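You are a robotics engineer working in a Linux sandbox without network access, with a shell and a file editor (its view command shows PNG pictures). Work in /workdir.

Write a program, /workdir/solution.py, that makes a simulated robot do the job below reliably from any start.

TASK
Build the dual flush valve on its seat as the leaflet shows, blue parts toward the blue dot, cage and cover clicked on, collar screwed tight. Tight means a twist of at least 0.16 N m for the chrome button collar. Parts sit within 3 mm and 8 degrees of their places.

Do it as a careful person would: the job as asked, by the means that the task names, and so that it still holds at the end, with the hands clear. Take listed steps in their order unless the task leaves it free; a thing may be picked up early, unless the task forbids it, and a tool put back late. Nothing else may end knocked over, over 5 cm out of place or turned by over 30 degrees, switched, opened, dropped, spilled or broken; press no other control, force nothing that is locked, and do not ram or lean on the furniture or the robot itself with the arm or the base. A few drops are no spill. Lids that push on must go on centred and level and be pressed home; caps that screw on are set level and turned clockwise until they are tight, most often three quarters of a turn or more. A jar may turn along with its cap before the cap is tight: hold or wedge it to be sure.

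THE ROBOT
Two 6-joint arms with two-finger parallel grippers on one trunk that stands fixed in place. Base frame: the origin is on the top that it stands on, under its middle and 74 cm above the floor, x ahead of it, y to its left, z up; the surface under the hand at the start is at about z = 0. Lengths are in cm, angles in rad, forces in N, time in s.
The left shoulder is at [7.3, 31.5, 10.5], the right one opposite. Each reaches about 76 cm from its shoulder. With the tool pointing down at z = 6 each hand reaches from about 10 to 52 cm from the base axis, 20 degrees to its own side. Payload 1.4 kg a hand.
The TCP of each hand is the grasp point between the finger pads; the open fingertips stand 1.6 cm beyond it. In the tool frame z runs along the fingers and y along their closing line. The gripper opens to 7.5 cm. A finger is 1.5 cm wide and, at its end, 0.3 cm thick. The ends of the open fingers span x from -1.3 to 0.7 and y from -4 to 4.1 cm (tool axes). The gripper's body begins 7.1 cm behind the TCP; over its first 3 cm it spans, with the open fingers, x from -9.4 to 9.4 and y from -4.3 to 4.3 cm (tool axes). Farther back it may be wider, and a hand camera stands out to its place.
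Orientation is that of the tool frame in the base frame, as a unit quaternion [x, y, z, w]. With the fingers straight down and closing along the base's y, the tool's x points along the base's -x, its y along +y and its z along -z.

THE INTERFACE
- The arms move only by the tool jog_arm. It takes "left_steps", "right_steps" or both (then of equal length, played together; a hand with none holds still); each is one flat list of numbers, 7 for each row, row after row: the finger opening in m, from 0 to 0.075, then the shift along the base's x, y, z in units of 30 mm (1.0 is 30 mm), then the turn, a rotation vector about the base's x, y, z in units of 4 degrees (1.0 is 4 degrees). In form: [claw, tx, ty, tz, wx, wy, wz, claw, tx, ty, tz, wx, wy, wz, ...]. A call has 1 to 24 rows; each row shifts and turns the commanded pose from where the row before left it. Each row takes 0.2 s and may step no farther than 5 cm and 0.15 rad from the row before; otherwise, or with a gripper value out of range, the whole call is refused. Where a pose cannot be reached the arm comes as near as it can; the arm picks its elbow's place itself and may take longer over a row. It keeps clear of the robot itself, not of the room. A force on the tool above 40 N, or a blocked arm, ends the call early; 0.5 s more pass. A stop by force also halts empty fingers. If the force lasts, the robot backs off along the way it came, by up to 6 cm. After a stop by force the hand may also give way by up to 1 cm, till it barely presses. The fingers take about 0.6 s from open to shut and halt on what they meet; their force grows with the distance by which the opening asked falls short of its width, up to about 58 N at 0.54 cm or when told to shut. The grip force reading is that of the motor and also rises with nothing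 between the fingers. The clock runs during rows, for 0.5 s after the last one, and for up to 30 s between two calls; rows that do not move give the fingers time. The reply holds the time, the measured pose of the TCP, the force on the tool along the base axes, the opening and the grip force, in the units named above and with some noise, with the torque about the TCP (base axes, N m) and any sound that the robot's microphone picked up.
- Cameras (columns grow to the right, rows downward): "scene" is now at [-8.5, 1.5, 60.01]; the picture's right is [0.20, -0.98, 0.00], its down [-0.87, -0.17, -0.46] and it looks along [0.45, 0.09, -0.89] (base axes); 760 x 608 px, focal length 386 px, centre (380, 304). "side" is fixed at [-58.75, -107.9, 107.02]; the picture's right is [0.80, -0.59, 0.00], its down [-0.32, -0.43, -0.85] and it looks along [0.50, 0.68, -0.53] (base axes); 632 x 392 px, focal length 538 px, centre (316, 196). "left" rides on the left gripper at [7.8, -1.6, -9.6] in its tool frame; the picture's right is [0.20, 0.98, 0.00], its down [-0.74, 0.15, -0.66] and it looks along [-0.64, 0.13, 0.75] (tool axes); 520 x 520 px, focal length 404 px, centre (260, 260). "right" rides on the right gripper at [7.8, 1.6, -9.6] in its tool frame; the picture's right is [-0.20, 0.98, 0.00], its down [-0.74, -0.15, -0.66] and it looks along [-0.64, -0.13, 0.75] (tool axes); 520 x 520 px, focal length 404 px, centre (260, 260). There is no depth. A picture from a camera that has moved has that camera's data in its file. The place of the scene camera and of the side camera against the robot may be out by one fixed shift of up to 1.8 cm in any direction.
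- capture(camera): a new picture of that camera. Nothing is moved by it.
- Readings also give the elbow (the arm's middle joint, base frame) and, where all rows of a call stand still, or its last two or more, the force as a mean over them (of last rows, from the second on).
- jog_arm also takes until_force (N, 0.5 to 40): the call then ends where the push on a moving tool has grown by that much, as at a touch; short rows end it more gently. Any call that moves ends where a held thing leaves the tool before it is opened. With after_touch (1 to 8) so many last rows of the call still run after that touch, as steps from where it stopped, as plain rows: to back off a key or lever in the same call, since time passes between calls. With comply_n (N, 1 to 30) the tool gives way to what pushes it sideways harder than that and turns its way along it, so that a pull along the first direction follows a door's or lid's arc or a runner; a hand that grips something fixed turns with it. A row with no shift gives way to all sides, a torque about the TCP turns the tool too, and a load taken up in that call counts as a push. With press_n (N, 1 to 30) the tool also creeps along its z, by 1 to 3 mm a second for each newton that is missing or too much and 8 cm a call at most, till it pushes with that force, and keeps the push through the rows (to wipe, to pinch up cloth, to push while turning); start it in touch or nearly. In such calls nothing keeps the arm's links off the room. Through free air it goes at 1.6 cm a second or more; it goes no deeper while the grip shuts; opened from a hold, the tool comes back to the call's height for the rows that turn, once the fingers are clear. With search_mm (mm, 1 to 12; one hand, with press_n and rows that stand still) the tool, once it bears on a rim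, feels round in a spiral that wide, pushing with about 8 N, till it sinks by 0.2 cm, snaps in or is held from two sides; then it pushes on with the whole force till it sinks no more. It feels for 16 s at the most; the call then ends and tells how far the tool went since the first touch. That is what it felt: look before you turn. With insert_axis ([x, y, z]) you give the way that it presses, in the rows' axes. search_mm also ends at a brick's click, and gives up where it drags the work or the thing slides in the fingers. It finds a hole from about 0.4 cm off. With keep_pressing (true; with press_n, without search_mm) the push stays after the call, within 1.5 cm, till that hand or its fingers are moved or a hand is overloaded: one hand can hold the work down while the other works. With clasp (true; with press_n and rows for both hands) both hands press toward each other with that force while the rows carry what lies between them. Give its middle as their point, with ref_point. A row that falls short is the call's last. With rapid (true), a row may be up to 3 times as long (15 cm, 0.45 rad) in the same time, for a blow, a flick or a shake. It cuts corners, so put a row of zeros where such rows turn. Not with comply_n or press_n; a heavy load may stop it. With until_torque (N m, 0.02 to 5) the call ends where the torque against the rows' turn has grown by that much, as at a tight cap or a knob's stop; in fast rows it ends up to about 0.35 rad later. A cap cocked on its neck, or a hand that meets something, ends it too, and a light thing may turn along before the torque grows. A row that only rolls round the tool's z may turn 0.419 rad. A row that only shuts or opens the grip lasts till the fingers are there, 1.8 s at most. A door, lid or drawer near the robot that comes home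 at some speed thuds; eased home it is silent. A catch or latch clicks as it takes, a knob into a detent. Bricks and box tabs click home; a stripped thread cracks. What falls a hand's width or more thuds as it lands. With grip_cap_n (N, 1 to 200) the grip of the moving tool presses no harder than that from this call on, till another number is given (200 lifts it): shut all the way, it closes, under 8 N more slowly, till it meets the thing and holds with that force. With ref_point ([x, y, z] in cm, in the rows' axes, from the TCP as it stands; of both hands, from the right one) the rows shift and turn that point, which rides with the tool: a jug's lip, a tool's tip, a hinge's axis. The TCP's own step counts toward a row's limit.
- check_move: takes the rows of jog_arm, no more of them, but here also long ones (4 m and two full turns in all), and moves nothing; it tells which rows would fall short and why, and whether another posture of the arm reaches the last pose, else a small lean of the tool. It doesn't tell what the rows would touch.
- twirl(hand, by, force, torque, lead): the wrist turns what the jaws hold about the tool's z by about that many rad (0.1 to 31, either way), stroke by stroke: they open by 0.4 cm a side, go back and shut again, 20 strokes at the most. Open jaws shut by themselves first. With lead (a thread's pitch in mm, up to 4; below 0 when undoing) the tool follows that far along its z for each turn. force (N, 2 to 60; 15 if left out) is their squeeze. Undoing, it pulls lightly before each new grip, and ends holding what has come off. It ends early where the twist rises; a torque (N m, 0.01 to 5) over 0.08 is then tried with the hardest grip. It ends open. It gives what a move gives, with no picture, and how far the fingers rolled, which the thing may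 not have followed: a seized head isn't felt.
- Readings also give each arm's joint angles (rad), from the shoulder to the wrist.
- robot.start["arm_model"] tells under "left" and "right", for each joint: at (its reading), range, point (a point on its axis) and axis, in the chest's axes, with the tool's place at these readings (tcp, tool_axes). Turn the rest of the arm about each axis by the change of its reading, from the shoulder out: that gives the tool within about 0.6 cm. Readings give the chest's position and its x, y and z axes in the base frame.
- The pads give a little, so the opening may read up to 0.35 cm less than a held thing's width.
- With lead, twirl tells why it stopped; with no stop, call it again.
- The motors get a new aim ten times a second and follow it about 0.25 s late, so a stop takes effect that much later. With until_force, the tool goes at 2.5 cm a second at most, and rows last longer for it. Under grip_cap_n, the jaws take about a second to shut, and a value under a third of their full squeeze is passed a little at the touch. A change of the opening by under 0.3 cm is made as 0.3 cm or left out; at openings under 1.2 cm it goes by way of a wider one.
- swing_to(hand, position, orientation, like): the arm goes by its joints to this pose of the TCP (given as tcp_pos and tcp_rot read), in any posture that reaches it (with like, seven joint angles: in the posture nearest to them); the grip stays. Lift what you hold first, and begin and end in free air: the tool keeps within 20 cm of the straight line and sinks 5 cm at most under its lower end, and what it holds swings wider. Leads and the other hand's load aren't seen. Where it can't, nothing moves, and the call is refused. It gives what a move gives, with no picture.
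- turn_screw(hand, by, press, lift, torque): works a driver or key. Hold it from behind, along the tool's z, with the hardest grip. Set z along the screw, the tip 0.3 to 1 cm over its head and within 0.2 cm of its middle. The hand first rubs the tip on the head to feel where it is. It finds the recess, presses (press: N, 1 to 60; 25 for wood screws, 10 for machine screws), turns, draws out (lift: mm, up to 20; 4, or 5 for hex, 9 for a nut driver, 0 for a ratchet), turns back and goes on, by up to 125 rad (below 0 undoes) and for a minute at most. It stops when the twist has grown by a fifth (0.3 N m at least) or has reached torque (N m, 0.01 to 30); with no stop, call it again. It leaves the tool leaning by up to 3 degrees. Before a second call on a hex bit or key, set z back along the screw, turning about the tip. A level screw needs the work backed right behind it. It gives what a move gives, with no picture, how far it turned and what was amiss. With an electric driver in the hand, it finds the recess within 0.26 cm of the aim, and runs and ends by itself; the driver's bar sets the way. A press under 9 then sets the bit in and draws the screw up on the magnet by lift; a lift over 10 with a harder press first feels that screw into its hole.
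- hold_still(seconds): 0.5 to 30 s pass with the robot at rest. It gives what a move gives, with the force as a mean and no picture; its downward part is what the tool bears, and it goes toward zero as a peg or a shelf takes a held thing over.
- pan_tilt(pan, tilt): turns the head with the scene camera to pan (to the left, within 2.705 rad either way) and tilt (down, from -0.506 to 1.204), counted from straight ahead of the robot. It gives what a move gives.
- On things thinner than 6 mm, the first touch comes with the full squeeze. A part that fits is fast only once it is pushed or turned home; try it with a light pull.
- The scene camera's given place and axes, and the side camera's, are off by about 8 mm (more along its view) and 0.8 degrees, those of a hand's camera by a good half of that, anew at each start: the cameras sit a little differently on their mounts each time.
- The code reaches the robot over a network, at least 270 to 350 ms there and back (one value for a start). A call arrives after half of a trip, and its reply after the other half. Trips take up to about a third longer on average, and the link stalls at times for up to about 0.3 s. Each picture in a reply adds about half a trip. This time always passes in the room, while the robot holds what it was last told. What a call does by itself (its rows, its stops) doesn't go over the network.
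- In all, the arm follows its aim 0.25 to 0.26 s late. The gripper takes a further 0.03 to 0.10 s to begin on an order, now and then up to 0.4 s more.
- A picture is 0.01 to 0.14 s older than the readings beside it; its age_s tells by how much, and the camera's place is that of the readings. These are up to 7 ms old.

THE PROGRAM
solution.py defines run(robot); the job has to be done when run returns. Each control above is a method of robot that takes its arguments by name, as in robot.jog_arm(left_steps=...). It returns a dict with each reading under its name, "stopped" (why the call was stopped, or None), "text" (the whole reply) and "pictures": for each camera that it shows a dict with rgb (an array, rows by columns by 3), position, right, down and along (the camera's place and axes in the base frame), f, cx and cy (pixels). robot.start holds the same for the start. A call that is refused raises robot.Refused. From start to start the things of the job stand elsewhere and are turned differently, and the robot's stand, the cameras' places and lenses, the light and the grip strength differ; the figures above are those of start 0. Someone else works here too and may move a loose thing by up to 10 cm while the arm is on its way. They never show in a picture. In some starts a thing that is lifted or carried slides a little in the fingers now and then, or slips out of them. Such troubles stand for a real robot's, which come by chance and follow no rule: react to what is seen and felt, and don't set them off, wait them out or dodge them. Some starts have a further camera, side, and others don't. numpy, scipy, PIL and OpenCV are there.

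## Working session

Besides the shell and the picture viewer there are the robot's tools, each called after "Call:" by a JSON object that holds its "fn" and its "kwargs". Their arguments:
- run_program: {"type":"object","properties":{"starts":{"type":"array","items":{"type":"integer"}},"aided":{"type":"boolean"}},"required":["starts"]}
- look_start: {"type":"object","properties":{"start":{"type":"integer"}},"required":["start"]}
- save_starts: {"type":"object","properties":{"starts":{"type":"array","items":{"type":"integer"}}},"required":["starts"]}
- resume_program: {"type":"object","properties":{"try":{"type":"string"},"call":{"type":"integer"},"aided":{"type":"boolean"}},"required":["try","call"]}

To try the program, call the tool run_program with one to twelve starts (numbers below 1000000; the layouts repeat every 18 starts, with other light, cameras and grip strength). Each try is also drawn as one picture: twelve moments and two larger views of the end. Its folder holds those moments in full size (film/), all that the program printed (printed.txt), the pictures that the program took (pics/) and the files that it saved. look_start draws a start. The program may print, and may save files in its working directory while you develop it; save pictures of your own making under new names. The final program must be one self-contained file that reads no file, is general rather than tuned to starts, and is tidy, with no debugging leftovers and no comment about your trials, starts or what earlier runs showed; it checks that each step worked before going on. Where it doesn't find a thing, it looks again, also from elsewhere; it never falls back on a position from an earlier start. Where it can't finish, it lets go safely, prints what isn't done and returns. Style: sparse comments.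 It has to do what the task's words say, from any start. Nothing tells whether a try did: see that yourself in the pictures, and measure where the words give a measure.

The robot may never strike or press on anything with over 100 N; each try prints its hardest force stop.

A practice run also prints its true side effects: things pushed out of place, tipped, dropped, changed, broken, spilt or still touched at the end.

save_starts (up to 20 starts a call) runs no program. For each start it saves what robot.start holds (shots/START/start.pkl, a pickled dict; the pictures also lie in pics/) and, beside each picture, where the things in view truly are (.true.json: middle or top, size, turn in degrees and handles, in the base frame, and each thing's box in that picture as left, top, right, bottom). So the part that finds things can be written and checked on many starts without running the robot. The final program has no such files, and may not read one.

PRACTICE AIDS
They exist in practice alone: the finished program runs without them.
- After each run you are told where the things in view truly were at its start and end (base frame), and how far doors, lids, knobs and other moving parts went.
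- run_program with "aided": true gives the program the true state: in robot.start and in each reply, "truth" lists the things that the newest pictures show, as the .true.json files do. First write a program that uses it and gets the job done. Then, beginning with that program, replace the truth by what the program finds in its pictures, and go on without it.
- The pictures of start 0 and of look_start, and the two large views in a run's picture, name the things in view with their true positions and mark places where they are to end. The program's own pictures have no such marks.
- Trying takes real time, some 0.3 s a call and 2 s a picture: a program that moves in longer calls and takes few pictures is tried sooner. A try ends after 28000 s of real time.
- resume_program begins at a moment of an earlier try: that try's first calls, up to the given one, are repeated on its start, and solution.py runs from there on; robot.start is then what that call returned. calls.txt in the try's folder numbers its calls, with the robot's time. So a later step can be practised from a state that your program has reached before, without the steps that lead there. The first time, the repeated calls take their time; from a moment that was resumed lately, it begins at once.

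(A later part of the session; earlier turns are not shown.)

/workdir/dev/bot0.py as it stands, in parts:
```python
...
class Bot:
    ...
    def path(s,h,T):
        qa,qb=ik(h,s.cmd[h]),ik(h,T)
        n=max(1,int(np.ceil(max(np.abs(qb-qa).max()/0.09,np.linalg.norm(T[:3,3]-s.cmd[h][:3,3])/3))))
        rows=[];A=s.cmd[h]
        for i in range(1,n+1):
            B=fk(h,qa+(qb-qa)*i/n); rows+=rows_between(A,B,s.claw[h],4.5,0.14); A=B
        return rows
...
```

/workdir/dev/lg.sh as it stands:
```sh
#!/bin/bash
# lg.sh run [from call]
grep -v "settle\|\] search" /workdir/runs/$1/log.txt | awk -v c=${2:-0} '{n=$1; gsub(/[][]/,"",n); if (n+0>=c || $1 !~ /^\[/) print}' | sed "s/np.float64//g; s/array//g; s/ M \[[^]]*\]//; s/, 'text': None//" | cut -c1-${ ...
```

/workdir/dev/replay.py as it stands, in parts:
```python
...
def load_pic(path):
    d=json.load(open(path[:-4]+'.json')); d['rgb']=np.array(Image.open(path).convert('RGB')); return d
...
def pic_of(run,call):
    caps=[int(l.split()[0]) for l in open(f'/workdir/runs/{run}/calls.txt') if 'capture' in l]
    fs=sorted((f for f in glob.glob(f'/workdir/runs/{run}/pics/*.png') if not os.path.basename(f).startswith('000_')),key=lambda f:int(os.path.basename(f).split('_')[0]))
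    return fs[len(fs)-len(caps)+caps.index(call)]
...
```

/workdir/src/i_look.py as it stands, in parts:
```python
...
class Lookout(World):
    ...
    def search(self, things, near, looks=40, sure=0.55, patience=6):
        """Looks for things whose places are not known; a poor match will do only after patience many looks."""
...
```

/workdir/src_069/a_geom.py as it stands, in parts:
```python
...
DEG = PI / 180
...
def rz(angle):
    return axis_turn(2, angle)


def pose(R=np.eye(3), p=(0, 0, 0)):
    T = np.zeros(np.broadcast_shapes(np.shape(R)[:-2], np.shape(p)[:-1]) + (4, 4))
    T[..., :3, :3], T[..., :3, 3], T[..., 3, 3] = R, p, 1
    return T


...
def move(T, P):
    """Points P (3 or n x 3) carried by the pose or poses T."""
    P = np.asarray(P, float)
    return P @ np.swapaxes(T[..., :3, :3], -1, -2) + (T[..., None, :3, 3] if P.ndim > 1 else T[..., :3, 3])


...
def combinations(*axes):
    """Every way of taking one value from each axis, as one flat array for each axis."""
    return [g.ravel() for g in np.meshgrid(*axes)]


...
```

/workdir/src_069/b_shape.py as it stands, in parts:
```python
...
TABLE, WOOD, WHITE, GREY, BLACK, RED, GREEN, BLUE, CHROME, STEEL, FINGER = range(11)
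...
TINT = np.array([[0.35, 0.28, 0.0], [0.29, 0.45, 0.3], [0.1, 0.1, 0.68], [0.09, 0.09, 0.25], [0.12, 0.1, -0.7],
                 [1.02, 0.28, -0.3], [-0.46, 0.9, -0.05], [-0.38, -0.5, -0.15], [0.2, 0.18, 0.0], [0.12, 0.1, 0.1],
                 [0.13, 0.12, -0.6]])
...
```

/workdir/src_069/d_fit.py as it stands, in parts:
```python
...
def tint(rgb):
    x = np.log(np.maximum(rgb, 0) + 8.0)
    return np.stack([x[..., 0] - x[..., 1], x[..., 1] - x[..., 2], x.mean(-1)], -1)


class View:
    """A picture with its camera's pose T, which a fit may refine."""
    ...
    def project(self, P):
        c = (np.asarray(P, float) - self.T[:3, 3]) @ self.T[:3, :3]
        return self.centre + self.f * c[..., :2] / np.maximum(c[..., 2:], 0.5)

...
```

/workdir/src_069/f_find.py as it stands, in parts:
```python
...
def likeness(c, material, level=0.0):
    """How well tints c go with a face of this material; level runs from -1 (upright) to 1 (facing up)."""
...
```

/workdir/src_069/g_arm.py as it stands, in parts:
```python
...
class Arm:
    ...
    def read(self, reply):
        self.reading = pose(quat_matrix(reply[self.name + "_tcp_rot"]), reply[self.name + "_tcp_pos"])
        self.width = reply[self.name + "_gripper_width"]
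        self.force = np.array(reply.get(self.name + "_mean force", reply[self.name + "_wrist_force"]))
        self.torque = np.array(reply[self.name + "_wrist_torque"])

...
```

```bash
cd /workdir; dev/lg.sh 069_start129 0 170 | grep -v "settle\|sink" | head -90
```

```text
[34] calibrated 10 seat [32.56 -8.48  1.57] [[-4, 20, -11, 35, -5, 48, 3, -3, 0, 12, -19, 0, 5, 2], [-15, 10, -3, 39, -15, -17, -1, -5, 1, -12, -9, 0, -5, 1]] rms [0.3 0.
[65] found {'leaflet': [47.9, -41.7], 'seat': [32.6, -8.5], 'rod stand': [26.6, -32.1], 'nest': [35.2, 6.6], 'washer': [12.7, 19.7], 'lift tube': [25.1, 31.4], 'cage': No
[65] ===== washer 332s
[65] plan washer left cost 0.7+1.9 tilt -0 tcp z 2.17 at [12.68 19.67 -0.  ]  []
[67] inspect washer score 0.81 edges 0.75 165 moved [-3.1 1.4 1.8mm 0.4 -0.0 0.0deg] z 0.18
[70]   reach {'crept': ([-0.,  0.,  0.])} [-0.7 0.3 0.2mm 0.2 0.2 0.0deg] F [-0.3 -0.3  1.1] w 7.01
[71]   gripped {}  F [-0.11 -0.05  1.07] w 4.62
[76] held washer own 0.70/163 0.59/50 base 0.68/341 0.66/383 grip [-0.1 0.0 0.1mm 0.0 -0.2 0.0deg] local [-0.6 0.2 0.7mm -0.1 -0.2 0.2deg]
[76]   hover washer [0.5 -1.6 16.0mm -0.1 0.1 -0.0deg]
[84] held washer own 0.68/166 0.60/52 base 0.67/334 0.66/348 grip [-0.1 0.0 0.1mm 0.0 -0.1 0.0deg] local [-0.6 0.3 1.0mm -0.1 -0.2 0.2deg]
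[84]   hover washer [-0.0 -0.1 1.2mm 0.2 -0.3 0.0deg]
[85]   sunk {'height': 0.5, 'release': 0.3, 'askew': 0.0}  F [ 2.9  -2.92  0.76] w 4.62
[90] placed washer own 0.76/144 0.73/44 base 0.70/397 0.65/338
[90]   result washer [-0.1 -1.0 0.3mm 0.3 -0.2 0.0deg]
[90] ===== lift tube 378s
[90] plan lift tube left cost 0.2+0.2 tilt 20 tcp z 7.29 at [25.09 31.44  0.  ]  []
[92] inspect lift tube score 0.72 edges 0.67 173 moved [-4.7 2.6 6.5mm 0.7 -0.1 -0.0deg] z 0.65
[95]   reach {'crept': ([0., 0., 0.])} [-0.7 -0.4 -0.1mm -0.5 0.5 -0.1deg] F [-0.6 -1.5  1.1] w 4.43
[96]   gripped {}  F [-0.07  0.14  0.75] w 2.14
[102] held lift tube own 0.59/168 0.55/84 base 0.59/89 0.71/47 grip [0.1 -0.0 -0.4mm -0.0 -0.1 0.0deg] local [0.2 1.4 0.6mm -0.3 0.1 0.2deg]
[102]   hover lift tube [0.4 -1.6 12.1mm 1.2 0.8 0.0deg]
[107] held lift tube own 0.56/166 0.57/83 base 0.55/74 0.71/37 grip [0.0 -0.0 -0.2mm -0.0 -0.1 0.0deg] local [0.1 0.6 1.1mm -0.3 -0.0 0.1deg]
[107]   hover lift tube [-0.5 0.4 0.0mm -0.1 0.3 0.0deg]
[109]   sunk {'height': 0.15, 'release': 0.0, 'askew': 0.0}  F [ 3.25 -3.4   4.18] w 2.14
[114] placed lift tube own 0.66/151 0.53/96 base 0.63/47 0.59/23
[114]   result lift tube [-0.2 0.0 1.0mm -0.3 0.0 -0.0deg]
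[114] ===== cage 421s
[132] TROUBLE the cage was not found
[144] stray cage [('0.05', [32.9, -8.6, 7.3], 8), ('0.05', [32.8, -8.5, 7.8], 9)]
[146] placed lift tube own 0.58/159 0.53/102 base 0.52/46 0.62/30
[146]   result lift tube [-0.4 0.1 0.6mm -1.0 0.8 -0.0deg]
[223] TROUBLE the cage was not found
[236] stray cage [('0.05', [33.2, -8.5, 7.5], 7), ('0.04', [32.5, -8.6, 8.2], 4), ('0.04', [41.2, -19.1, 9.4], 42)]
[238] placed lift tube own 0.46/167 0.37/99 base 0.47/48 0.63/23
[238]   result lift tube [-0.0 0.2 1.8mm 0.0 0.6 0.0deg]
[316] TROUBLE the cage was not found
[328] stray cage [('0.05', [32.5, -8.2, 7.5], 4), ('0.05', [32.4, -8.3, 7.5], 4), ('0.03', [32.4, -8.5, 9.6], 5)]
[330] placed lift tube own 0.59/158 0.49/102 base 0.50/42 0.65/27
[330]   result lift tube [-0.2 -0.3 1.0mm -1.2 0.1 -0.0deg]
[407] TROUBLE the cage was not found
[419] stray cage [('0.06', [32.6, -8.4, 7.3], 3), ('0.05', [32.0, -8.7, 8.0], 6), ('0.05', [34.0, -23.9, 8.7], 57)]
[421] placed lift tube own 0.45/133 0.52/97 base 0.47/32 0.56/23
[421]   result lift tube [-0.6 0.4 0.1mm -0.6 -0.0 -0.0deg]
[498] TROUBLE the cage was not found
[510] stray cage [('0.17', [43.1, -13.7, 9.6], 98), ('0.14', [44.5, -13.8, 10.5], 125), ('0.13', [43.8, -12.8, 10.6], 119)]
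[512] placed lift tube own 0.61/159 0.49/102 base 0.48/44 0.65/30
[512]   result lift tube [-0.4 -0.4 0.9mm -1.0 0.6 -0.0deg]
[589] TROUBLE the cage was not found
[602] stray cage [('0.05', [32.9, -8.3, 7.5], 7), ('0.04', [32.4, -8.5, 8.0], 5), ('0.03', [32.7, -8.9, 9.1], 3)]
[604] placed lift tube own 0.45/162 0.35/98 base 0.60/48 0.61/24
[604]   result lift tube [-0.1 0.3 1.8mm 0.0 0.7 0.0deg]
[682] TROUBLE the cage was not found
[694] stray cage [('0.05', [32.4, -8.3, 7.5], 5), ('0.05', [32.3, -8.2, 7.6], 4), ('0.04', [32.4, -8.4, 9.4], 4)]
[696] placed lift tube own 0.54/160 0.45/102 base 0.52/41 0.58/26
[696]   result lift tube [-0.1 -0.5 1.2mm -1.1 0.0 -0.0deg]
[773] TROUBLE the cage was not found
[777] end 1585s
```

View /workdir/runs/069_start129/film.png

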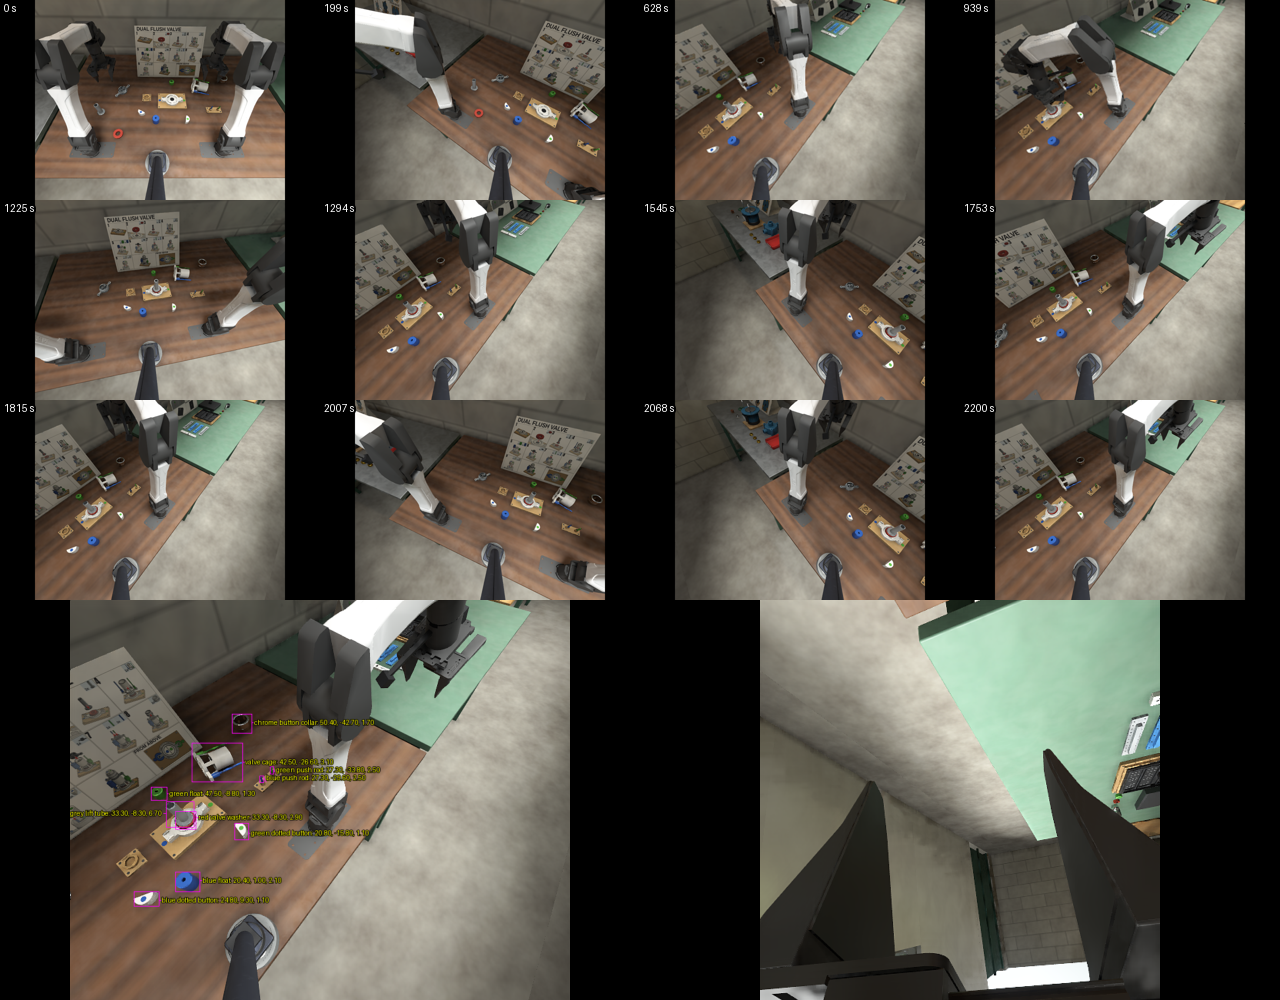

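```bash
cd /workdir; sed -n 215,330p src/f_find.py; grep -n "def leaflet_shape" -A12 src/c_parts.py; grep -h "found {" runs/0[4-9]*/log.txt | sed "s/.*'leaflet': \(\[[^]]*\]\), 'seat': \(\[[^]]*\]\).*/\1 \2/" | sort | uniq -c | wc -l
```

```text
    def at(self, P, materials):
        px = self.view.project(P)
        column, row = np.moveaxis(np.clip(px // 2, 0, np.array(self.depth.shape[::-1]) - 1).astype(int), -1, 0)
        shown = self.view.inside(px) & (np.linalg.norm(P - self.view.T[:3, 3], axis=-1) < self.depth[row, column] + 0.4)
        return self.gains[materials, row, column] * shown


def stray_poses(views, thing, bodies, centre):
    """Poses around centre, at any height and any way up, in which the thing would explain odd colours."""
    maps, radius = [Oddness(view, bodies) for view in views], thing.shape.radius
    points, normals, materials = skin(thing.shape)
    spots = centre + grid(*[np.arange(-13, 13.1, 0.8)] * 2, np.arange(0.3, 19, 0.8)).reshape(-1, 3)
    cloud = points[:40] * np.linspace(0.1, 0.8, 40)[:, None]
    odd = sum(np.sqrt(np.maximum(m.at(spots[:, None] + cloud, materials[:40]), 0).mean(1)) for m in maps)
    spins = rz(np.arange(0, 2 * PI / thing.turns, 24 * DEG)) if thing.turns else np.eye(3)[None]
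    turns = (tilts((29 if thing.turns else 15) * DEG)[:, None] @ spins).reshape(-1, 3, 3)
    around = grid(*[np.arange(-2, 3) * max(0.15 * radius, 0.35)] * 3).reshape(-1, 3)
    poses = []
    for _ in range(3):
        spot, found = spots[odd.argmax()], []
        odd[np.linalg.norm(spots - spot, axis=1) < max(0.5 * radius, 1.6)] = 0
        for R in turns:
            P, total = spot + points @ R.T, 0.0
            for m in maps:
                facing = normals @ R.T @ unit(m.view.T[:3, 3] - spot)
                k = facing > 0.15
                total = total + m.at(P[k] + around[:, None], materials[k]) @ facing[k]
            total[P[:, 2].min() + around[:, 2] < -0.6] = -np.inf
            found.append((total.max(), pose(R, spot + around[total.argmax()]) @ shift(*-thing.shape.middle)))
        poses += sorted(found, key=lambda m: -m[0])[:8]
    return [T for _, T in sorted(poses, key=lambda m: -m[0])[:14]]


def streak(view, rod, T):
    """A score for a rod at T that is too thin for the picture to show its colour unmixed."""
    around = grid(*[np.arange(-2, 2.1, 0.5)] * 2).reshape(-1, 2)
    px = view.project(move(T, np.outer(np.linspace(2, 3.5, 4), UP)))[:, None] + around
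    c = tint(view.sample(px))[..., :2] - view.bias[:2] - TINT[TABLE, :2]
    u, v = want = TINT[rod.colour, :2] - TINT[TABLE, :2]
    share = (c @ want - 0.5 * np.abs(c @ (v, -u))) / (want @ want)
    return min(3 * (share.max(1).mean() - 0.2), 0.56) * view.inside(px).all(), T


def find_leaflet(view, leaflet, bodies):
    """The leaflet's pose, from where its pale face meets the table."""
    c = tint(view.smooth) - view.bias
    face = cv2.GaussianBlur(likeness(c, WHITE, 0.3) - likeness(c, TABLE), (0, 0), 1.5)
    x, y, yaw = combinations(np.arange(42, 76, 0.7), np.arange(-45, 46, 1.0), np.arange(-24, 25, 2) * DEG)
    T = pose(rz(yaw), np.c_[x, y, 0 * x])
    along = np.linspace(-20, 20, 11)
    probes = ([(-9.2, a, 0.8) for a in along] + [(-9.65 + 0.58 * z, 20.2 * s, z) for z in (2, 5) for s in (-1, 1)],
              [(-10.8, a, 0) for a in along] + [(-9.65 + 0.58 * z, 22.2 * s, z) for z in (2, 5) for s in (-1, 1)])
    inner, outer = (np.clip(view.project(move(T, P)), 0, view.size - 1).astype(int) for P in probes)
    score = (face[inner[..., 1], inner[..., 0]] - face[outer[..., 1], outer[..., 0]]).mean(1) / 2
    body = Body(leaflet.shape, T[score.argmax()])
    fit([(view, body)], bodies + [body], [body], [on_table(body, np.eye(4), view)], (5, 3))
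    return score.max(), body.T


def outline_shift(view, body, bodies, reach):
    """The ray to the body's middle, and the ray to where the picture shows it, within reach pixels."""
    edges, px = Edges(view, body, bodies), view.project(body.middle())
    return view.rays(px), view.rays(px + (edges.best_shift(reach, 1.5)[0] if len(edges.local) > 8 else 0))


def turn_view(view, body, bodies, reach):
    believed, seen = outline_shift(view, body, bodies, reach)
    view.T = pose(turn_onto(seen, believed) @ view.T[:3, :3], view.T[:3, 3])


def shift_body(view, body, bodies, reach):
    believed, seen = outline_shift(view, body, bodies, reach)
    body.T = pose(p=(seen - believed) * norm(body.middle() - view.T[:3, 3])) @ body.T


def mount_from_fingers(views, jaws, given):
    """Where a hand's camera sits in its tool frame, from its pictures of the fingers."""
    fingers = Body(jaws, np.eye(4))

    def fitted(view, start, rough):
        view = copy(view)
        view.T, view.screens, view.balls = start, [], view.balls[:0]
        if rough:
            believed, seen = outline_shift(view, fingers, [fingers], 55)
            view.T = pose(p=(believed - seen) * norm(start[:3, 3])) @ start
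        tie = Tie(view, spread(0.8, 0.6), expected=given)
        reaches = (20, 14, 9, 6, 4, 2.5) if rough else (6, 4, 2.5)
        edges = fit([(view, fingers)], [fingers], [view], [tie], reaches, noise=2.0)
        return edges[0].support()[0], view.T

    depths = (0, 0.7, -0.7, 1.4, -1.4, 2.1, -2.1)
    starts = [fitted(views[k % len(views)], given @ shift(z=depth), True)[1] for k, depth in enumerate(2 * depths)]
    fits = max(([fitted(view, start, False) for view in views] for start in distinct(starts)),
               key=lambda f: sum(s for s, _ in f))
    return nudge(given, np.median([gap(given, T) for _, T in fits], 0))


def distinct(poses):
    return [T for k, T in enumerate(poses) if all(norm(gap(T, before)[:3]) > 0.15 for before in poses[:k])]
38:def leaflet_shape():
39-    foot = [(-9.65, -21, 0), (9.65, -21, 0), (9.65, 21, 0), (-9.65, 21, 0)]
40-    return Shape().block(WHITE, foot, [(5.5, -21, 26.4), (5.8, -21, 26.4), (5.8, 21, 26.4), (5.5, 21, 26.4)]).done(1)
41-
42-
43-def tube_shape():
44-    return Shape().turned(GREY, [(0.78, 0), (1, 0), (1, 0.7), (2.1, 0.7), (2.1, 1), (2, 1.1), (1.09, 1.1), (1.09, 7.7),
45-                                 (0.99, 7.8), (0.78, 7.8), (0.78, 0)]).done()
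46-
47-
48-def cage_shape():
49-    s = ring(WHITE, 3.02, 3.5, 0.9).turned(WHITE, [(2.58, 3.4), (2.8, 3.4), (2.8, 8.8), (2.58, 8.8), (2.58, 3.4)])
50-    for a in (-1, 1):
135
```

View /workdir/runs/069_start129/pics/000_scene.png

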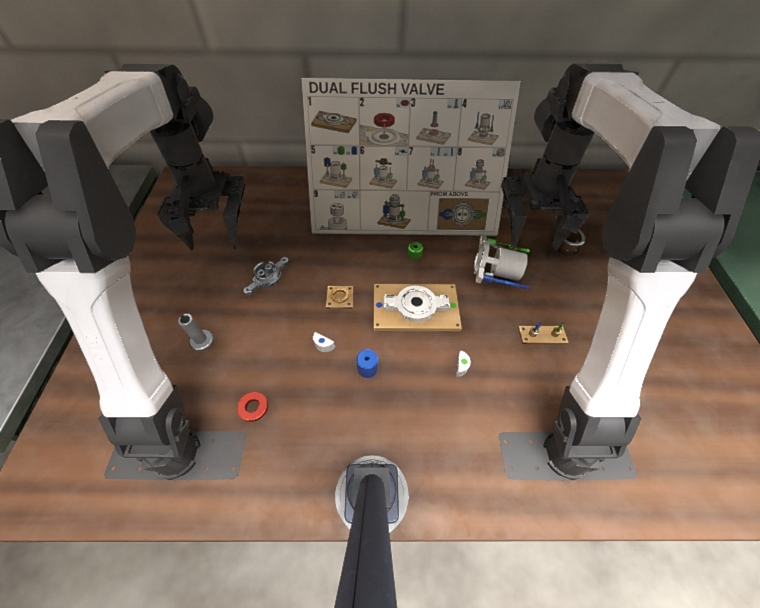

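```bash
cd /workdir; ls shots | wc -l; ls shots | tr '\n' ' ' | cut -c1-600; echo; python3 - <<'E'
import json,glob
f=sorted(glob.glob('/workdir/shots/*/pics/*scene*.true.json'))
print(len(f)); d=json.load(open(f[0])); print([x for x in (d if isinstance(d,list) else d.get('things',d)) if 'leaflet' in str(x)])
E
ls runs/069_start129 | head -30; grep -n "capture\|pan_tilt" runs/069_start129/calls.txt | sed -n 1,30p | cut -c1-120
```

```text
118
0 1 10 11 12 13 14 15 16 17 2 3 4 5 5000 5001 5002 5003 5004 5005 5006 5007 5008 5009 5010 5011 5012 5013 5014 5015 5016 5017 5018 5019 5020 5021 5022 5023 5024 5025 5026 5027 5028 5029 5030 5031 5032 5033 5034 5035 5036 5037 5038 5039 5040 5041 5042 5043 5044 5045 5046 5047 5048 5049 5050 5051 5052 5053 5054 5055 5056 5057 5058 5059 5060 5061 5062 5063 5064 5065 5066 5067 5068 5069 5070 5071 5072 5073 5074 5075 5076 5077 5078 5079 5080 5081 5082 5083 5084 5085 5086 5087 5088 5089 5090 5091 5092 5093 5094 5095 5096 5097 5098 5099 6 7 8 9 

118
[]
calls.txt
film
film.png
jogs.pkl
log.txt
looks.pkl
o0067_inspect_washer.jpg
o0076_held_washer.jpg
o0084_held_washer.jpg
o0090_placed_washer.jpg
o0092_inspect_lift_tube.jpg
o0102_held_lift_tube.jpg
o0107_held_lift_tube.jpg
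o0114_placed_lift_tube.jpg
o0144_stray_cage.jpg
o0146_placed_lift_tube.jpg
o0236_stray_cage.jpg
o0238_placed_lift_tube.jpg
o0328_stray_cage.jpg
o0330_placed_lift_tube.jpg
o0419_stray_cage.jpg
o0421_placed_lift_tube.jpg
o0510_stray_cage.jpg
o0512_placed_lift_tube.jpg
o0602_stray_cage.jpg
o0604_placed_lift_tube.jpg
o0694_stray_cage.jpg
o0696_placed_lift_tube.jpg
pics
printed.txt
3:3 13.2 s pan_tilt
4:4 13.5 s capture
8:8 27.2 s capture
10:10 30.1 s capture
12:12 33.6 s capture
14:14 38.2 s capture
16:16 41.1 s capture
22:22 65.3 s capture
25:25 74.4 s capture
28:28 85.6 s capture
30:30 91.5 s capture
32:32 96.1 s capture
35:35 133.9 s pan_tilt
36:36 134.2 s capture
37:37 136.3 s pan_tilt
38:38 136.6 s capture
39:39 154.0 s pan_tilt
40:40 154.3 s capture
41:41 160.5 s pan_tilt
42:42 160.8 s capture
45:45 170.5 s capture
48:48 180.4 s capture
50:50 185.4 s capture
53:53 198.5 s pan_tilt
54:54 198.8 s capture
55:55 203.0 s pan_tilt
56:56 203.4 s capture
61:61 221.7 s pan_tilt
62:62 222.0 s capture
63:63 225.6 s pan_tilt
```

```bash
cd /workdir; python3 - <<'E'
import json,glob
for s in range(18):
    f=glob.glob(f'/workdir/shots/{s}/pics/*scene*.true.json')[0]
    d=json.load(open(f)); print(s,[ {k:x[k] for k in x if k in('middle','size','turn','turned','turn_deg')} for x in (d if isinstance(d,list) else d.get('things',d)) if 'leaflet' in str(x)])
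E
for r in runs/0[4-9]*; do [ -f $r/log.txt ] && grep -h "found {" $r/log.txt | head -1 | sed "s/.*'leaflet': \(\[[^]]*\]\), 'seat': \(\[[^]]*\]\).*/\1 \2/" | awk -v r=$r '{split(r,a,"start"); print a[2]%18, r, $0}'; done | sort -n | awk '{printf "%s%s", ($1!=p?"\n" $1 " seat " $5 $6 ": ":" "), $3 $4; p=$1}'
```

```text
0 []
1 [{'size': [42.0, 19.3, 26.5]}]
2 [{'size': [42.0, 19.3, 26.5]}]
3 [{'size': [42.0, 19.3, 26.5]}]
4 [{'size': [42.0, 19.3, 26.5]}]
5 [{'size': [42.0, 19.3, 26.5]}]
6 []
7 [{'size': [42.0, 19.3, 26.5]}]
8 [{'size': [42.0, 19.3, 26.5]}]
9 [{'size': [42.0, 19.3, 26.5]}]
10 [{'size': [42.0, 19.3, 26.5]}]
11 []
12 [{'size': [42.0, 19.3, 26.5]}]
13 [{'size': [42.0, 19.3, 26.5]}]
14 [{'size': [42.0, 19.3, 26.5]}]
15 [{'size': [42.0, 19.3, 26.5]}]
16 [{'size': [42.0, 19.3, 26.5]}]
17 [{'size': [42.0, 19.3, 26.5]}]
 [59.0,26.2] [58.8,26.3] [58.9,26.3] [59.2,20.8] [58.9,26.2] [58.9,26.1] [58.7,26.4]
1 seat [33.6,-7.8]: [64.0,-15.2] [63.9,-16.1] [64.3,-15.3] [64.2,-15.2] [64.2,-15.4] [64.0,-15.1] [63.5,-15.3] [64.3,-15.1] [64.1,-15.5]
2 seat [33.8,-2.4]: [62.3,-3.0] [62.1,-3.2] [62.4,-3.0] [62.5,-3.2] [62.4,-3.1] [62.6,-3.1] [62.5,-3.2] [62.5,-3.0] [62.5,-3.1] [62.5,-3.0]
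3 seat [32.6,-8.4]: [62.5,-7.1] [62.4,-7.2] [62.2,-7.3] [62.7,-7.3] [62.4,-7.2] [62.3,-7.5] [47.9,-41.7]
4 seat [27.8,7.1]: [56.2,-1.6] [56.3,-1.5] [56.3,-1.6] [56.2,-1.6] [56.4,-1.7] [56.5,-1.7] [56.8,-1.5] [56.7,-1.4] [56.4,-1.4] [56.6,-1.6]
5 seat [28.1,6.9]: [57.2,7.9] [57.2,7.7] [57.1,7.8] [57.1,9.0] [57.1,7.9] [57.1,7.7]
6 seat [32.8,21.8]: [63.7,19.1] [63.7,19.2] [63.6,18.7] [64.1,18.8] [64.0,18.9] [63.6,19.2] [63.7,18.9] [63.7,18.9] [63.5,19.1] [63.7,18.8]
7 seat [33.9,1.7]: [60.7,-0.4] [60.6,-0.6] [60.7,-0.6] [60.9,-0.5] [61.0,-0.7] [60.5,-0.7] [60.7,-0.6] [60.5,-0.3] [60.8,-0.5]
8 seat [33.9,11.9]: [55.3,10.3] [55.6,10.3] [55.1,10.4] [55.4,10.1] [55.5,10.3] [55.3,10.3] [55.6,10.3] [55.5,10.2] [55.5,10.3]
9 seat [33.5,-7.2]: [63.3,-2.9] [63.6,-2.7] [63.5,-2.9] [63.3,-2.7] [63.4,-2.9] [63.3,-3.1] [63.5,-3.1] [63.4,-2.7]
10 seat [34.2,2.1]: [60.5,-4.8] [60.2,-4.8] [60.5,-4.8] [60.5,-4.8] [60.2,-4.7] [60.5,-4.8]
11 seat [35.0,-28.2]: [65.2,-27.7] [65.4,-27.8] [65.4,-29.5] [65.3,-27.7] [65.0,-27.9] [65.1,-28.2] [65.0,-28.0]
12 seat [32.7,2.0]: [62.1,7.5] [62.1,7.7] [61.9,7.7] [62.1,7.5] [61.9,7.7] [61.8,7.6] [62.0,7.5] [61.9,7.7]
13 seat [34.9,2.4]: [60.6,7.5] [60.7,7.4] [60.9,7.5] [60.9,7.6] [60.6,7.4] [60.5,7.4]
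14 seat [33.6,11.3]: [63.7,14.1] [63.7,13.2] [64.1,13.4] [63.9,13.6] [64.0,13.2] [64.0,13.4] [63.9,13.7]
15 seat [27.6,7.0]: [56.6,15.7] [56.6,15.7] [56.4,15.9] [56.4,15.7] [56.4,15.7] [56.6,15.8] [56.6,15.9]
16 seat [32.1,-9.0]: [63.2,-5.7] [63.1,-5.5] [63.0,-5.6] [62.8,-5.4] [63.4,-5.7] [62.8,-5.7] [63.1,-5.6] [63.2,-5.6]
17 seat [35.0,21.2]: [65.6,28.2] [65.3,28.3] [65.2,28.2] [65.5,28.4] [65.0,28.2] [65.1,28.2] [65.0,28.2]
```

```bash
cd /workdir; cat > dev/t76.py <<'E'
exec(open('/workdir/dev/replay.py').read())
import re,collections
ref=collections.defaultdict(list); items=[]
for d in sorted(glob.glob('/workdir/runs/0[3-9]*')):
    if not os.path.exists(d+'/log.txt'): continue
    m=re.search(r"found \{'leaflet': (\[[^]]*\])",open(d+'/log.txt').read())
    if not m: continue
    s=int(d.split('start')[1]); ref[s%18].append(eval(m[1]))
    calls=[l.split() for l in open(d+'/calls.txt')]
    n=int(re.search(r"\[(\d+)\] calibrated",open(d+'/log.txt').read())[1])
    cap=[int(c[0]) for c in calls if c[-1]=='capture' and int(c[0])>n][0]
    items.append((os.path.basename(d),s,d+'/pics/000_scene.png',pic_of(os.path.basename(d),cap)))
for d in sorted(glob.glob('/workdir/shots/*')):
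    s=int(os.path.basename(d)); items.append((f'shot{s}',s,glob.glob(d+'/pics/*scene.png')[0],None))
ref={k:np.median(v,0) for k,v in ref.items()}
seen=set(); out=[]
for name,s,a,b in items:
    if s in seen: continue
    seen.add(s); out.append((name,s,a,b,ref[s%18]))
pickle.dump(out,open('/tmp/leaf.pkl','wb')); print(len(out),sum(o[3] is not None for o in out),out[5])
E
python3 dev/t76.py; cat > dev/t77.py <<'E'
exec(open('/workdir/dev/replay.py').read())
items=pickle.load(open('/tmp/leaf.pkl','rb'))
x, y, yaw = combinations(np.arange(42, 76, 0.7), np.arange(-45, 46, 1.0), np.arange(-24, 25, 2) * DEG)
T = pose(rz(yaw), np.c_[x, y, 0 * x])
along = np.linspace(-20, 20, 11)
probes = ([(-9.2, a, 0.8) for a in along] + [(-9.65 + 0.58 * z, 20.2 * s, z) for z in (2, 5) for s in (-1, 1)],
          [(-10.8, a, 0) for a in along] + [(-9.65 + 0.58 * z, 22.2 * s, z) for z in (2, 5) for s in (-1, 1)])
P=[move(T,p) for p in probes]
def old(c): return (likeness(c, WHITE, 0.3) - likeness(c, TABLE))/2
def pale(c):
    want=(TINT[WHITE]-TINT[TABLE])[:2]
    return np.clip((c-TINT[TABLE])[...,:2]@want/(want@want),0,0.7)/0.7
def pale2(c): return pale(c)*np.clip((c[...,2]+1.1)/0.6,0,1)
def anyl(c): return (np.max([likeness(c,WHITE,l) for l in (-3,-2,-1,0,1)],0)-likeness(c,TABLE))/2
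F=dict(old=old,pale=pale,pale2=pale2,anyl=anyl)
res={(k,w):[] for k in F for w in (0,1)}
for name,s,a,b,ref in items[int(sys.argv[1])::2]:
    v0=View(load_pic(a))
    for w,v in enumerate([v0]+([View(load_pic(b),bias=v0.bias)] if b else [])):
        c=tint(v.smooth)-v.bias
        inner,outer=(np.clip(v.project(p),0,v.size-1).astype(int) for p in P)
        d=np.hypot(x-ref[0],(y-ref[1])/1.5)
        for k,f in F.items():
            face=cv2.GaussianBlur(f(c).astype(np.float32),(0,0),1.5)
            sc=(face[inner[...,1],inner[...,0]]-face[outer[...,1],outer[...,0]]).mean(1)
            res[k,w].append((name,sc[d<3].max(),sc[d>8].max(),d[sc.argmax()]))
pickle.dump(res,open(f'/tmp/leafres{sys.argv[1]}.pkl','wb'))
E
time (python3 dev/t77.py 0 & python3 dev/t77.py 1; wait); cat > dev/t78.py <<'E'
import pickle,numpy as np
a,b=(pickle.load(open(f'/tmp/leafres{k}.pkl','rb')) for k in (0,1))
for k in a:
    r=a[k]+b[k]; t,f,d=np.array([x[1:] for x in r]).T
    print(k,len(r),'true',np.percentile(t,[0,1,5,50]).round(2),'far',np.percentile(f,[50,95,100]).round(2),'margin',np.percentile(t-f,[0,1,5,50]).round(2),'off>3:',[(x[0],round(x[3])) for x in r if x[3]>3][:9],(d>3).sum())
E
python3 dev/t78.py
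```

```text
231 137 ('042_start25', 25, '/workdir/runs/042_start25/pics/000_scene.png', '/workdir/runs/042_start25/pics/054_scene.png', array([60.7, -0.6]))
('old', 0) 231 true [0.19 0.39 0.52 0.76] far [0.48 0.57 0.6 ] margin [-0.13 -0.09  0.13  0.28] off>3: [('046_start45', 3), ('049_start16', 3), ('054_start90', 3), ('060_start5065', 3), ('067_start100', 3), ('068_start118', 4), ('shot5007', 3), ('shot5015', 4), ('shot5033', 5)] 25
('old', 1) 137 true [0.27 0.43 0.68 0.85] far [0.52 0.57 0.61] margin [-0.03 -0.02  0.21  0.34] off>3: [('046_start45', 3), ('054_start90', 3), ('060_start5065', 3), ('067_start100', 3), ('068_start118', 4), ('043_start29', 4), ('044_start47', 4), ('049_start17', 4), ('050_start52', 3)] 13
('pale', 0) 231 true [0.43 0.48 0.69 0.85] far [0.55 0.63 0.68] margin [-0.18 -0.1   0.14  0.3 ] off>3: [('046_start45', 3), ('054_start90', 3), ('060_start5065', 3), ('067_start100', 3), ('068_start118', 4), ('shot5007', 3), ('shot5015', 4), ('shot5033', 5), ('shot5053', 4)] 23
('pale', 1) 137 true [0.51 0.52 0.73 0.88] far [0.53 0.58 0.6 ] margin [-0.01  0.01  0.19  0.36] off>3: [('046_start45', 3), ('054_start90', 3), ('060_start5065', 3), ('067_start100', 3), ('068_start118', 4), ('043_start29', 4), ('044_start47', 4), ('049_start17', 4), ('060_start5066', 3)] 13
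('pale2', 0) 231 true [0.43 0.48 0.69 0.86] far [0.54 0.62 0.67] margin [-0.15 -0.09  0.14  0.31] off>3: [('046_start45', 3), ('054_start90', 3), ('060_start5065', 3), ('067_start100', 3), ('068_start118', 4), ('shot5007', 3), ('shot5015', 4), ('shot5033', 5), ('shot5053', 4)] 23
('pale2', 1) 137 true [0.51 0.52 0.73 0.88] far [0.53 0.58 0.6 ] margin [-0.01  0.01  0.19  0.36] off>3: [('046_start45', 3), ('054_start90', 3), ('060_start5065', 3), ('067_start100', 3), ('068_start118', 4), ('043_start29', 4), ('044_start47', 4), ('049_start17', 4), ('060_start5066', 3)] 13
('anyl', 0) 231 true [0.4  0.48 0.65 0.79] far [0.51 0.59 0.66] margin [-0.14 -0.08  0.14  0.29] off>3: [('046_start45', 3), ('054_start90', 3), ('060_start5065', 3), ('067_start100', 3), ('068_start118', 4), ('shot5007', 3), ('shot5015', 4), ('shot5033', 5), ('shot5053', 4)] 23
('anyl', 1) 137 true [0.43 0.51 0.69 0.86] far [0.52 0.57 0.62] margin [-0.03 -0.01  0.21  0.34] off>3: [('046_start45', 3), ('054_start90', 3), ('060_start5065', 3), ('067_start100', 3), ('068_start118', 4), ('043_start29', 4), ('044_start47', 4), ('049_start17', 4), ('050_start52', 3)] 13
real	1m12.853s
user	2m12.272s
sys	0m6.912s
```

```bash
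cd /workdir; cat >> dev/t78.py <<'E'
for k in a:
    if k[0] in('old','pale2'):
        r=sorted(a[k]+b[k],key=lambda x:x[1]-x[2]); print(k,[(x[0],int(x[0].split('t')[-1])%18,round(float(x[1]),2),round(float(x[2]),2),round(x[3])) for x in r[:12]])
E
python3 dev/t78.py | tail -4
```

```text
('old', 0) [('shot5033', 11, 0.39, 0.52, 5), ('shot5053', 13, 0.47, 0.59, 4), ('069_start129', 3, 0.19, 0.31, 27), ('068_start118', 10, 0.5, 0.56, 4), ('060_start5085', 9, 0.47, 0.5, 4), ('shot5007', 3, 0.57, 0.56, 3), ('067_start99', 9, 0.37, 0.33, 3), ('054_start90', 0, 0.65, 0.57, 3), ('shot5072', 14, 0.39, 0.28, 2), ('052_start73', 1, 0.67, 0.55, 0), ('shot5027', 5, 0.47, 0.34, 0), ('shot5023', 1, 0.59, 0.46, 4)]
('old', 1) [('067_start99', 9, 0.4, 0.43, 4), ('060_start5085', 9, 0.48, 0.5, 4), ('068_start118', 10, 0.52, 0.52, 4), ('069_start129', 3, 0.27, 0.24, 2), ('054_start90', 0, 0.65, 0.57, 3), ('067_start98', 8, 0.79, 0.6, 1), ('068_start119', 11, 0.7, 0.51, 4), ('044_start47', 11, 0.77, 0.55, 4), ('068_start121', 13, 0.67, 0.45, 1), ('060_start5094', 0, 0.78, 0.55, 2), ('050_start52', 16, 0.76, 0.52, 3), ('049_start17', 17, 0.76, 0.52, 4)]
('pale2', 0) [('shot5053', 13, 0.43, 0.59, 4), ('shot5033', 11, 0.44, 0.57, 5), ('068_start118', 10, 0.47, 0.58, 4), ('060_start5085', 9, 0.51, 0.56, 4), ('067_start99', 9, 0.5, 0.52, 4), ('049_start17', 17, 0.57, 0.55, 4), ('054_start90', 0, 0.66, 0.57, 3), ('shot5090', 14, 0.67, 0.57, 3), ('060_start5065', 7, 0.65, 0.54, 3), ('shot5023', 1, 0.74, 0.62, 4), ('shot5007', 3, 0.67, 0.54, 3), ('069_start127', 1, 0.8, 0.66, 2)]
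('pale2', 1) [('068_start118', 10, 0.52, 0.53, 4), ('067_start99', 9, 0.53, 0.53, 4), ('060_start5085', 9, 0.51, 0.47, 4), ('054_start90', 0, 0.65, 0.56, 3), ('068_start119', 11, 0.67, 0.51, 4), ('049_start17', 17, 0.72, 0.55, 4), ('067_start98', 8, 0.77, 0.59, 1), ('044_start47', 11, 0.73, 0.55, 4), ('060_start5065', 7, 0.73, 0.49, 3), ('043_start32', 14, 0.8, 0.55, 1), ('043_start29', 11, 0.74, 0.49, 4), ('067_start101', 11, 0.79, 0.53, 3)]
```

```bash
cd /workdir; sed -i 's/sc\[d<3\].max(),sc\[d>8\].max()/sc[d<5.5].max(),sc[d>12].max()/' dev/t77.py; sed -i 's/x\[3\]>3/x[3]>5.5/; s/(d>3)/(d>5.5)/' dev/t78.py; (python3 dev/t77.py 0 & python3 dev/t77.py 1; wait); python3 dev/t78.py | cut -c1-420
```

```text
('old', 0) 231 true [0.19 0.45 0.56 0.77] far [0.37 0.44 0.49] margin [-0.11  0.16  0.25  0.39] off>3: [('069_start129', 27)] 1
('old', 1) 137 true [0.27 0.66 0.74 0.86] far [0.38 0.45 0.51] margin [0.03 0.31 0.38 0.47] off>3: [] 0
('pale', 0) 231 true [0.69 0.71 0.75 0.86] far [0.48 0.54 0.61] margin [0.2  0.21 0.26 0.39] off>3: [] 0
('pale', 1) 137 true [0.76 0.78 0.8  0.89] far [0.42 0.51 0.55] margin [0.26 0.29 0.36 0.46] off>3: [] 0
('pale2', 0) 231 true [0.69 0.72 0.76 0.87] far [0.47 0.54 0.6 ] margin [0.22 0.23 0.26 0.4 ] off>3: [] 0
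('pale2', 1) 137 true [0.76 0.78 0.8  0.89] far [0.42 0.51 0.55] margin [0.26 0.29 0.36 0.46] off>3: [] 0
('anyl', 0) 231 true [0.5  0.66 0.68 0.8 ] far [0.41 0.48 0.54] margin [0.13 0.23 0.29 0.39] off>3: [] 0
('anyl', 1) 137 true [0.62 0.66 0.76 0.86] far [0.38 0.47 0.54] margin [0.27 0.32 0.37 0.47] off>3: [] 0
('old', 0) [('069_start129', 3, 0.19, 0.31, 27), ('shot5072', 14, 0.39, 0.25, 2), ('shot5027', 5, 0.47, 0.32, 0), ('069_start131', 5, 0.45, 0.29, 1), ('042_start21', 3, 0.6, 0.39, 1), ('shot5', 5, 0.59, 0.38, 2), ('shot5077', 1, 0.48, 0.26, 2), ('068_start115', 7, 0.53, 0.29, 2), ('shot5063', 5, 0.51, 0.27, 2), ('shot5006', 2, 0.55, 0.31, 2), ('shot5055', 15, 0.53, 0.28, 1), ('053_start75', 3, 0.59, 0.34, 3)]
('old', 1) [('069_start129', 3, 0.27, 0.24, 2), ('050_start52', 16, 0.78, 0.49, 3), ('068_start121', 13, 0.67, 0.34, 1), ('049_start16', 16, 0.83, 0.48, 3), ('044_start34', 16, 0.78, 0.42, 1), ('054_start95', 5, 0.66, 0.29, 1), ('067_start98', 8, 0.79, 0.42, 1), ('060_start5020', 16, 0.86, 0.48, 1), ('060_start5094', 0, 0.78, 0.39, 2), ('040_start20', 2, 0.73, 0.35, 1), ('043_start32', 14, 0.81, 0.43, 2), ('060_start
('pale2', 0) [('shot5027', 5, 0.77, 0.55, 1), ('046_start41', 5, 0.78, 0.56, 1), ('shot5081', 5, 0.72, 0.5, 2), ('068_start113', 5, 0.82, 0.58, 1), ('shot5000', 14, 0.75, 0.52, 1), ('shot5090', 14, 0.78, 0.54, 3), ('shot5009', 5, 0.77, 0.53, 1), ('shot5045', 5, 0.77, 0.52, 1), ('shot5', 5, 0.86, 0.6, 2), ('060_start5020', 16, 0.82, 0.56, 1), ('050_start52', 16, 0.81, 0.55, 3), ('shot5099', 5, 0.8, 0.54, 1)]
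('pale2', 1) [('050_start52', 16, 0.8, 0.54, 3), ('060_start5020', 16, 0.81, 0.53, 0), ('054_start87', 15, 0.86, 0.55, 2), ('060_start5094', 0, 0.76, 0.44, 2), ('067_start98', 8, 0.77, 0.44, 1), ('068_start116', 8, 0.86, 0.51, 1), ('068_start117', 9, 0.8, 0.45, 1), ('067_start108', 0, 0.8, 0.44, 1), ('054_start92', 2, 0.8, 0.44, 2), ('043_start32', 14, 0.8, 0.42, 1), ('068_start115', 7, 0.83, 0.46, 1), ('054_start88'
```

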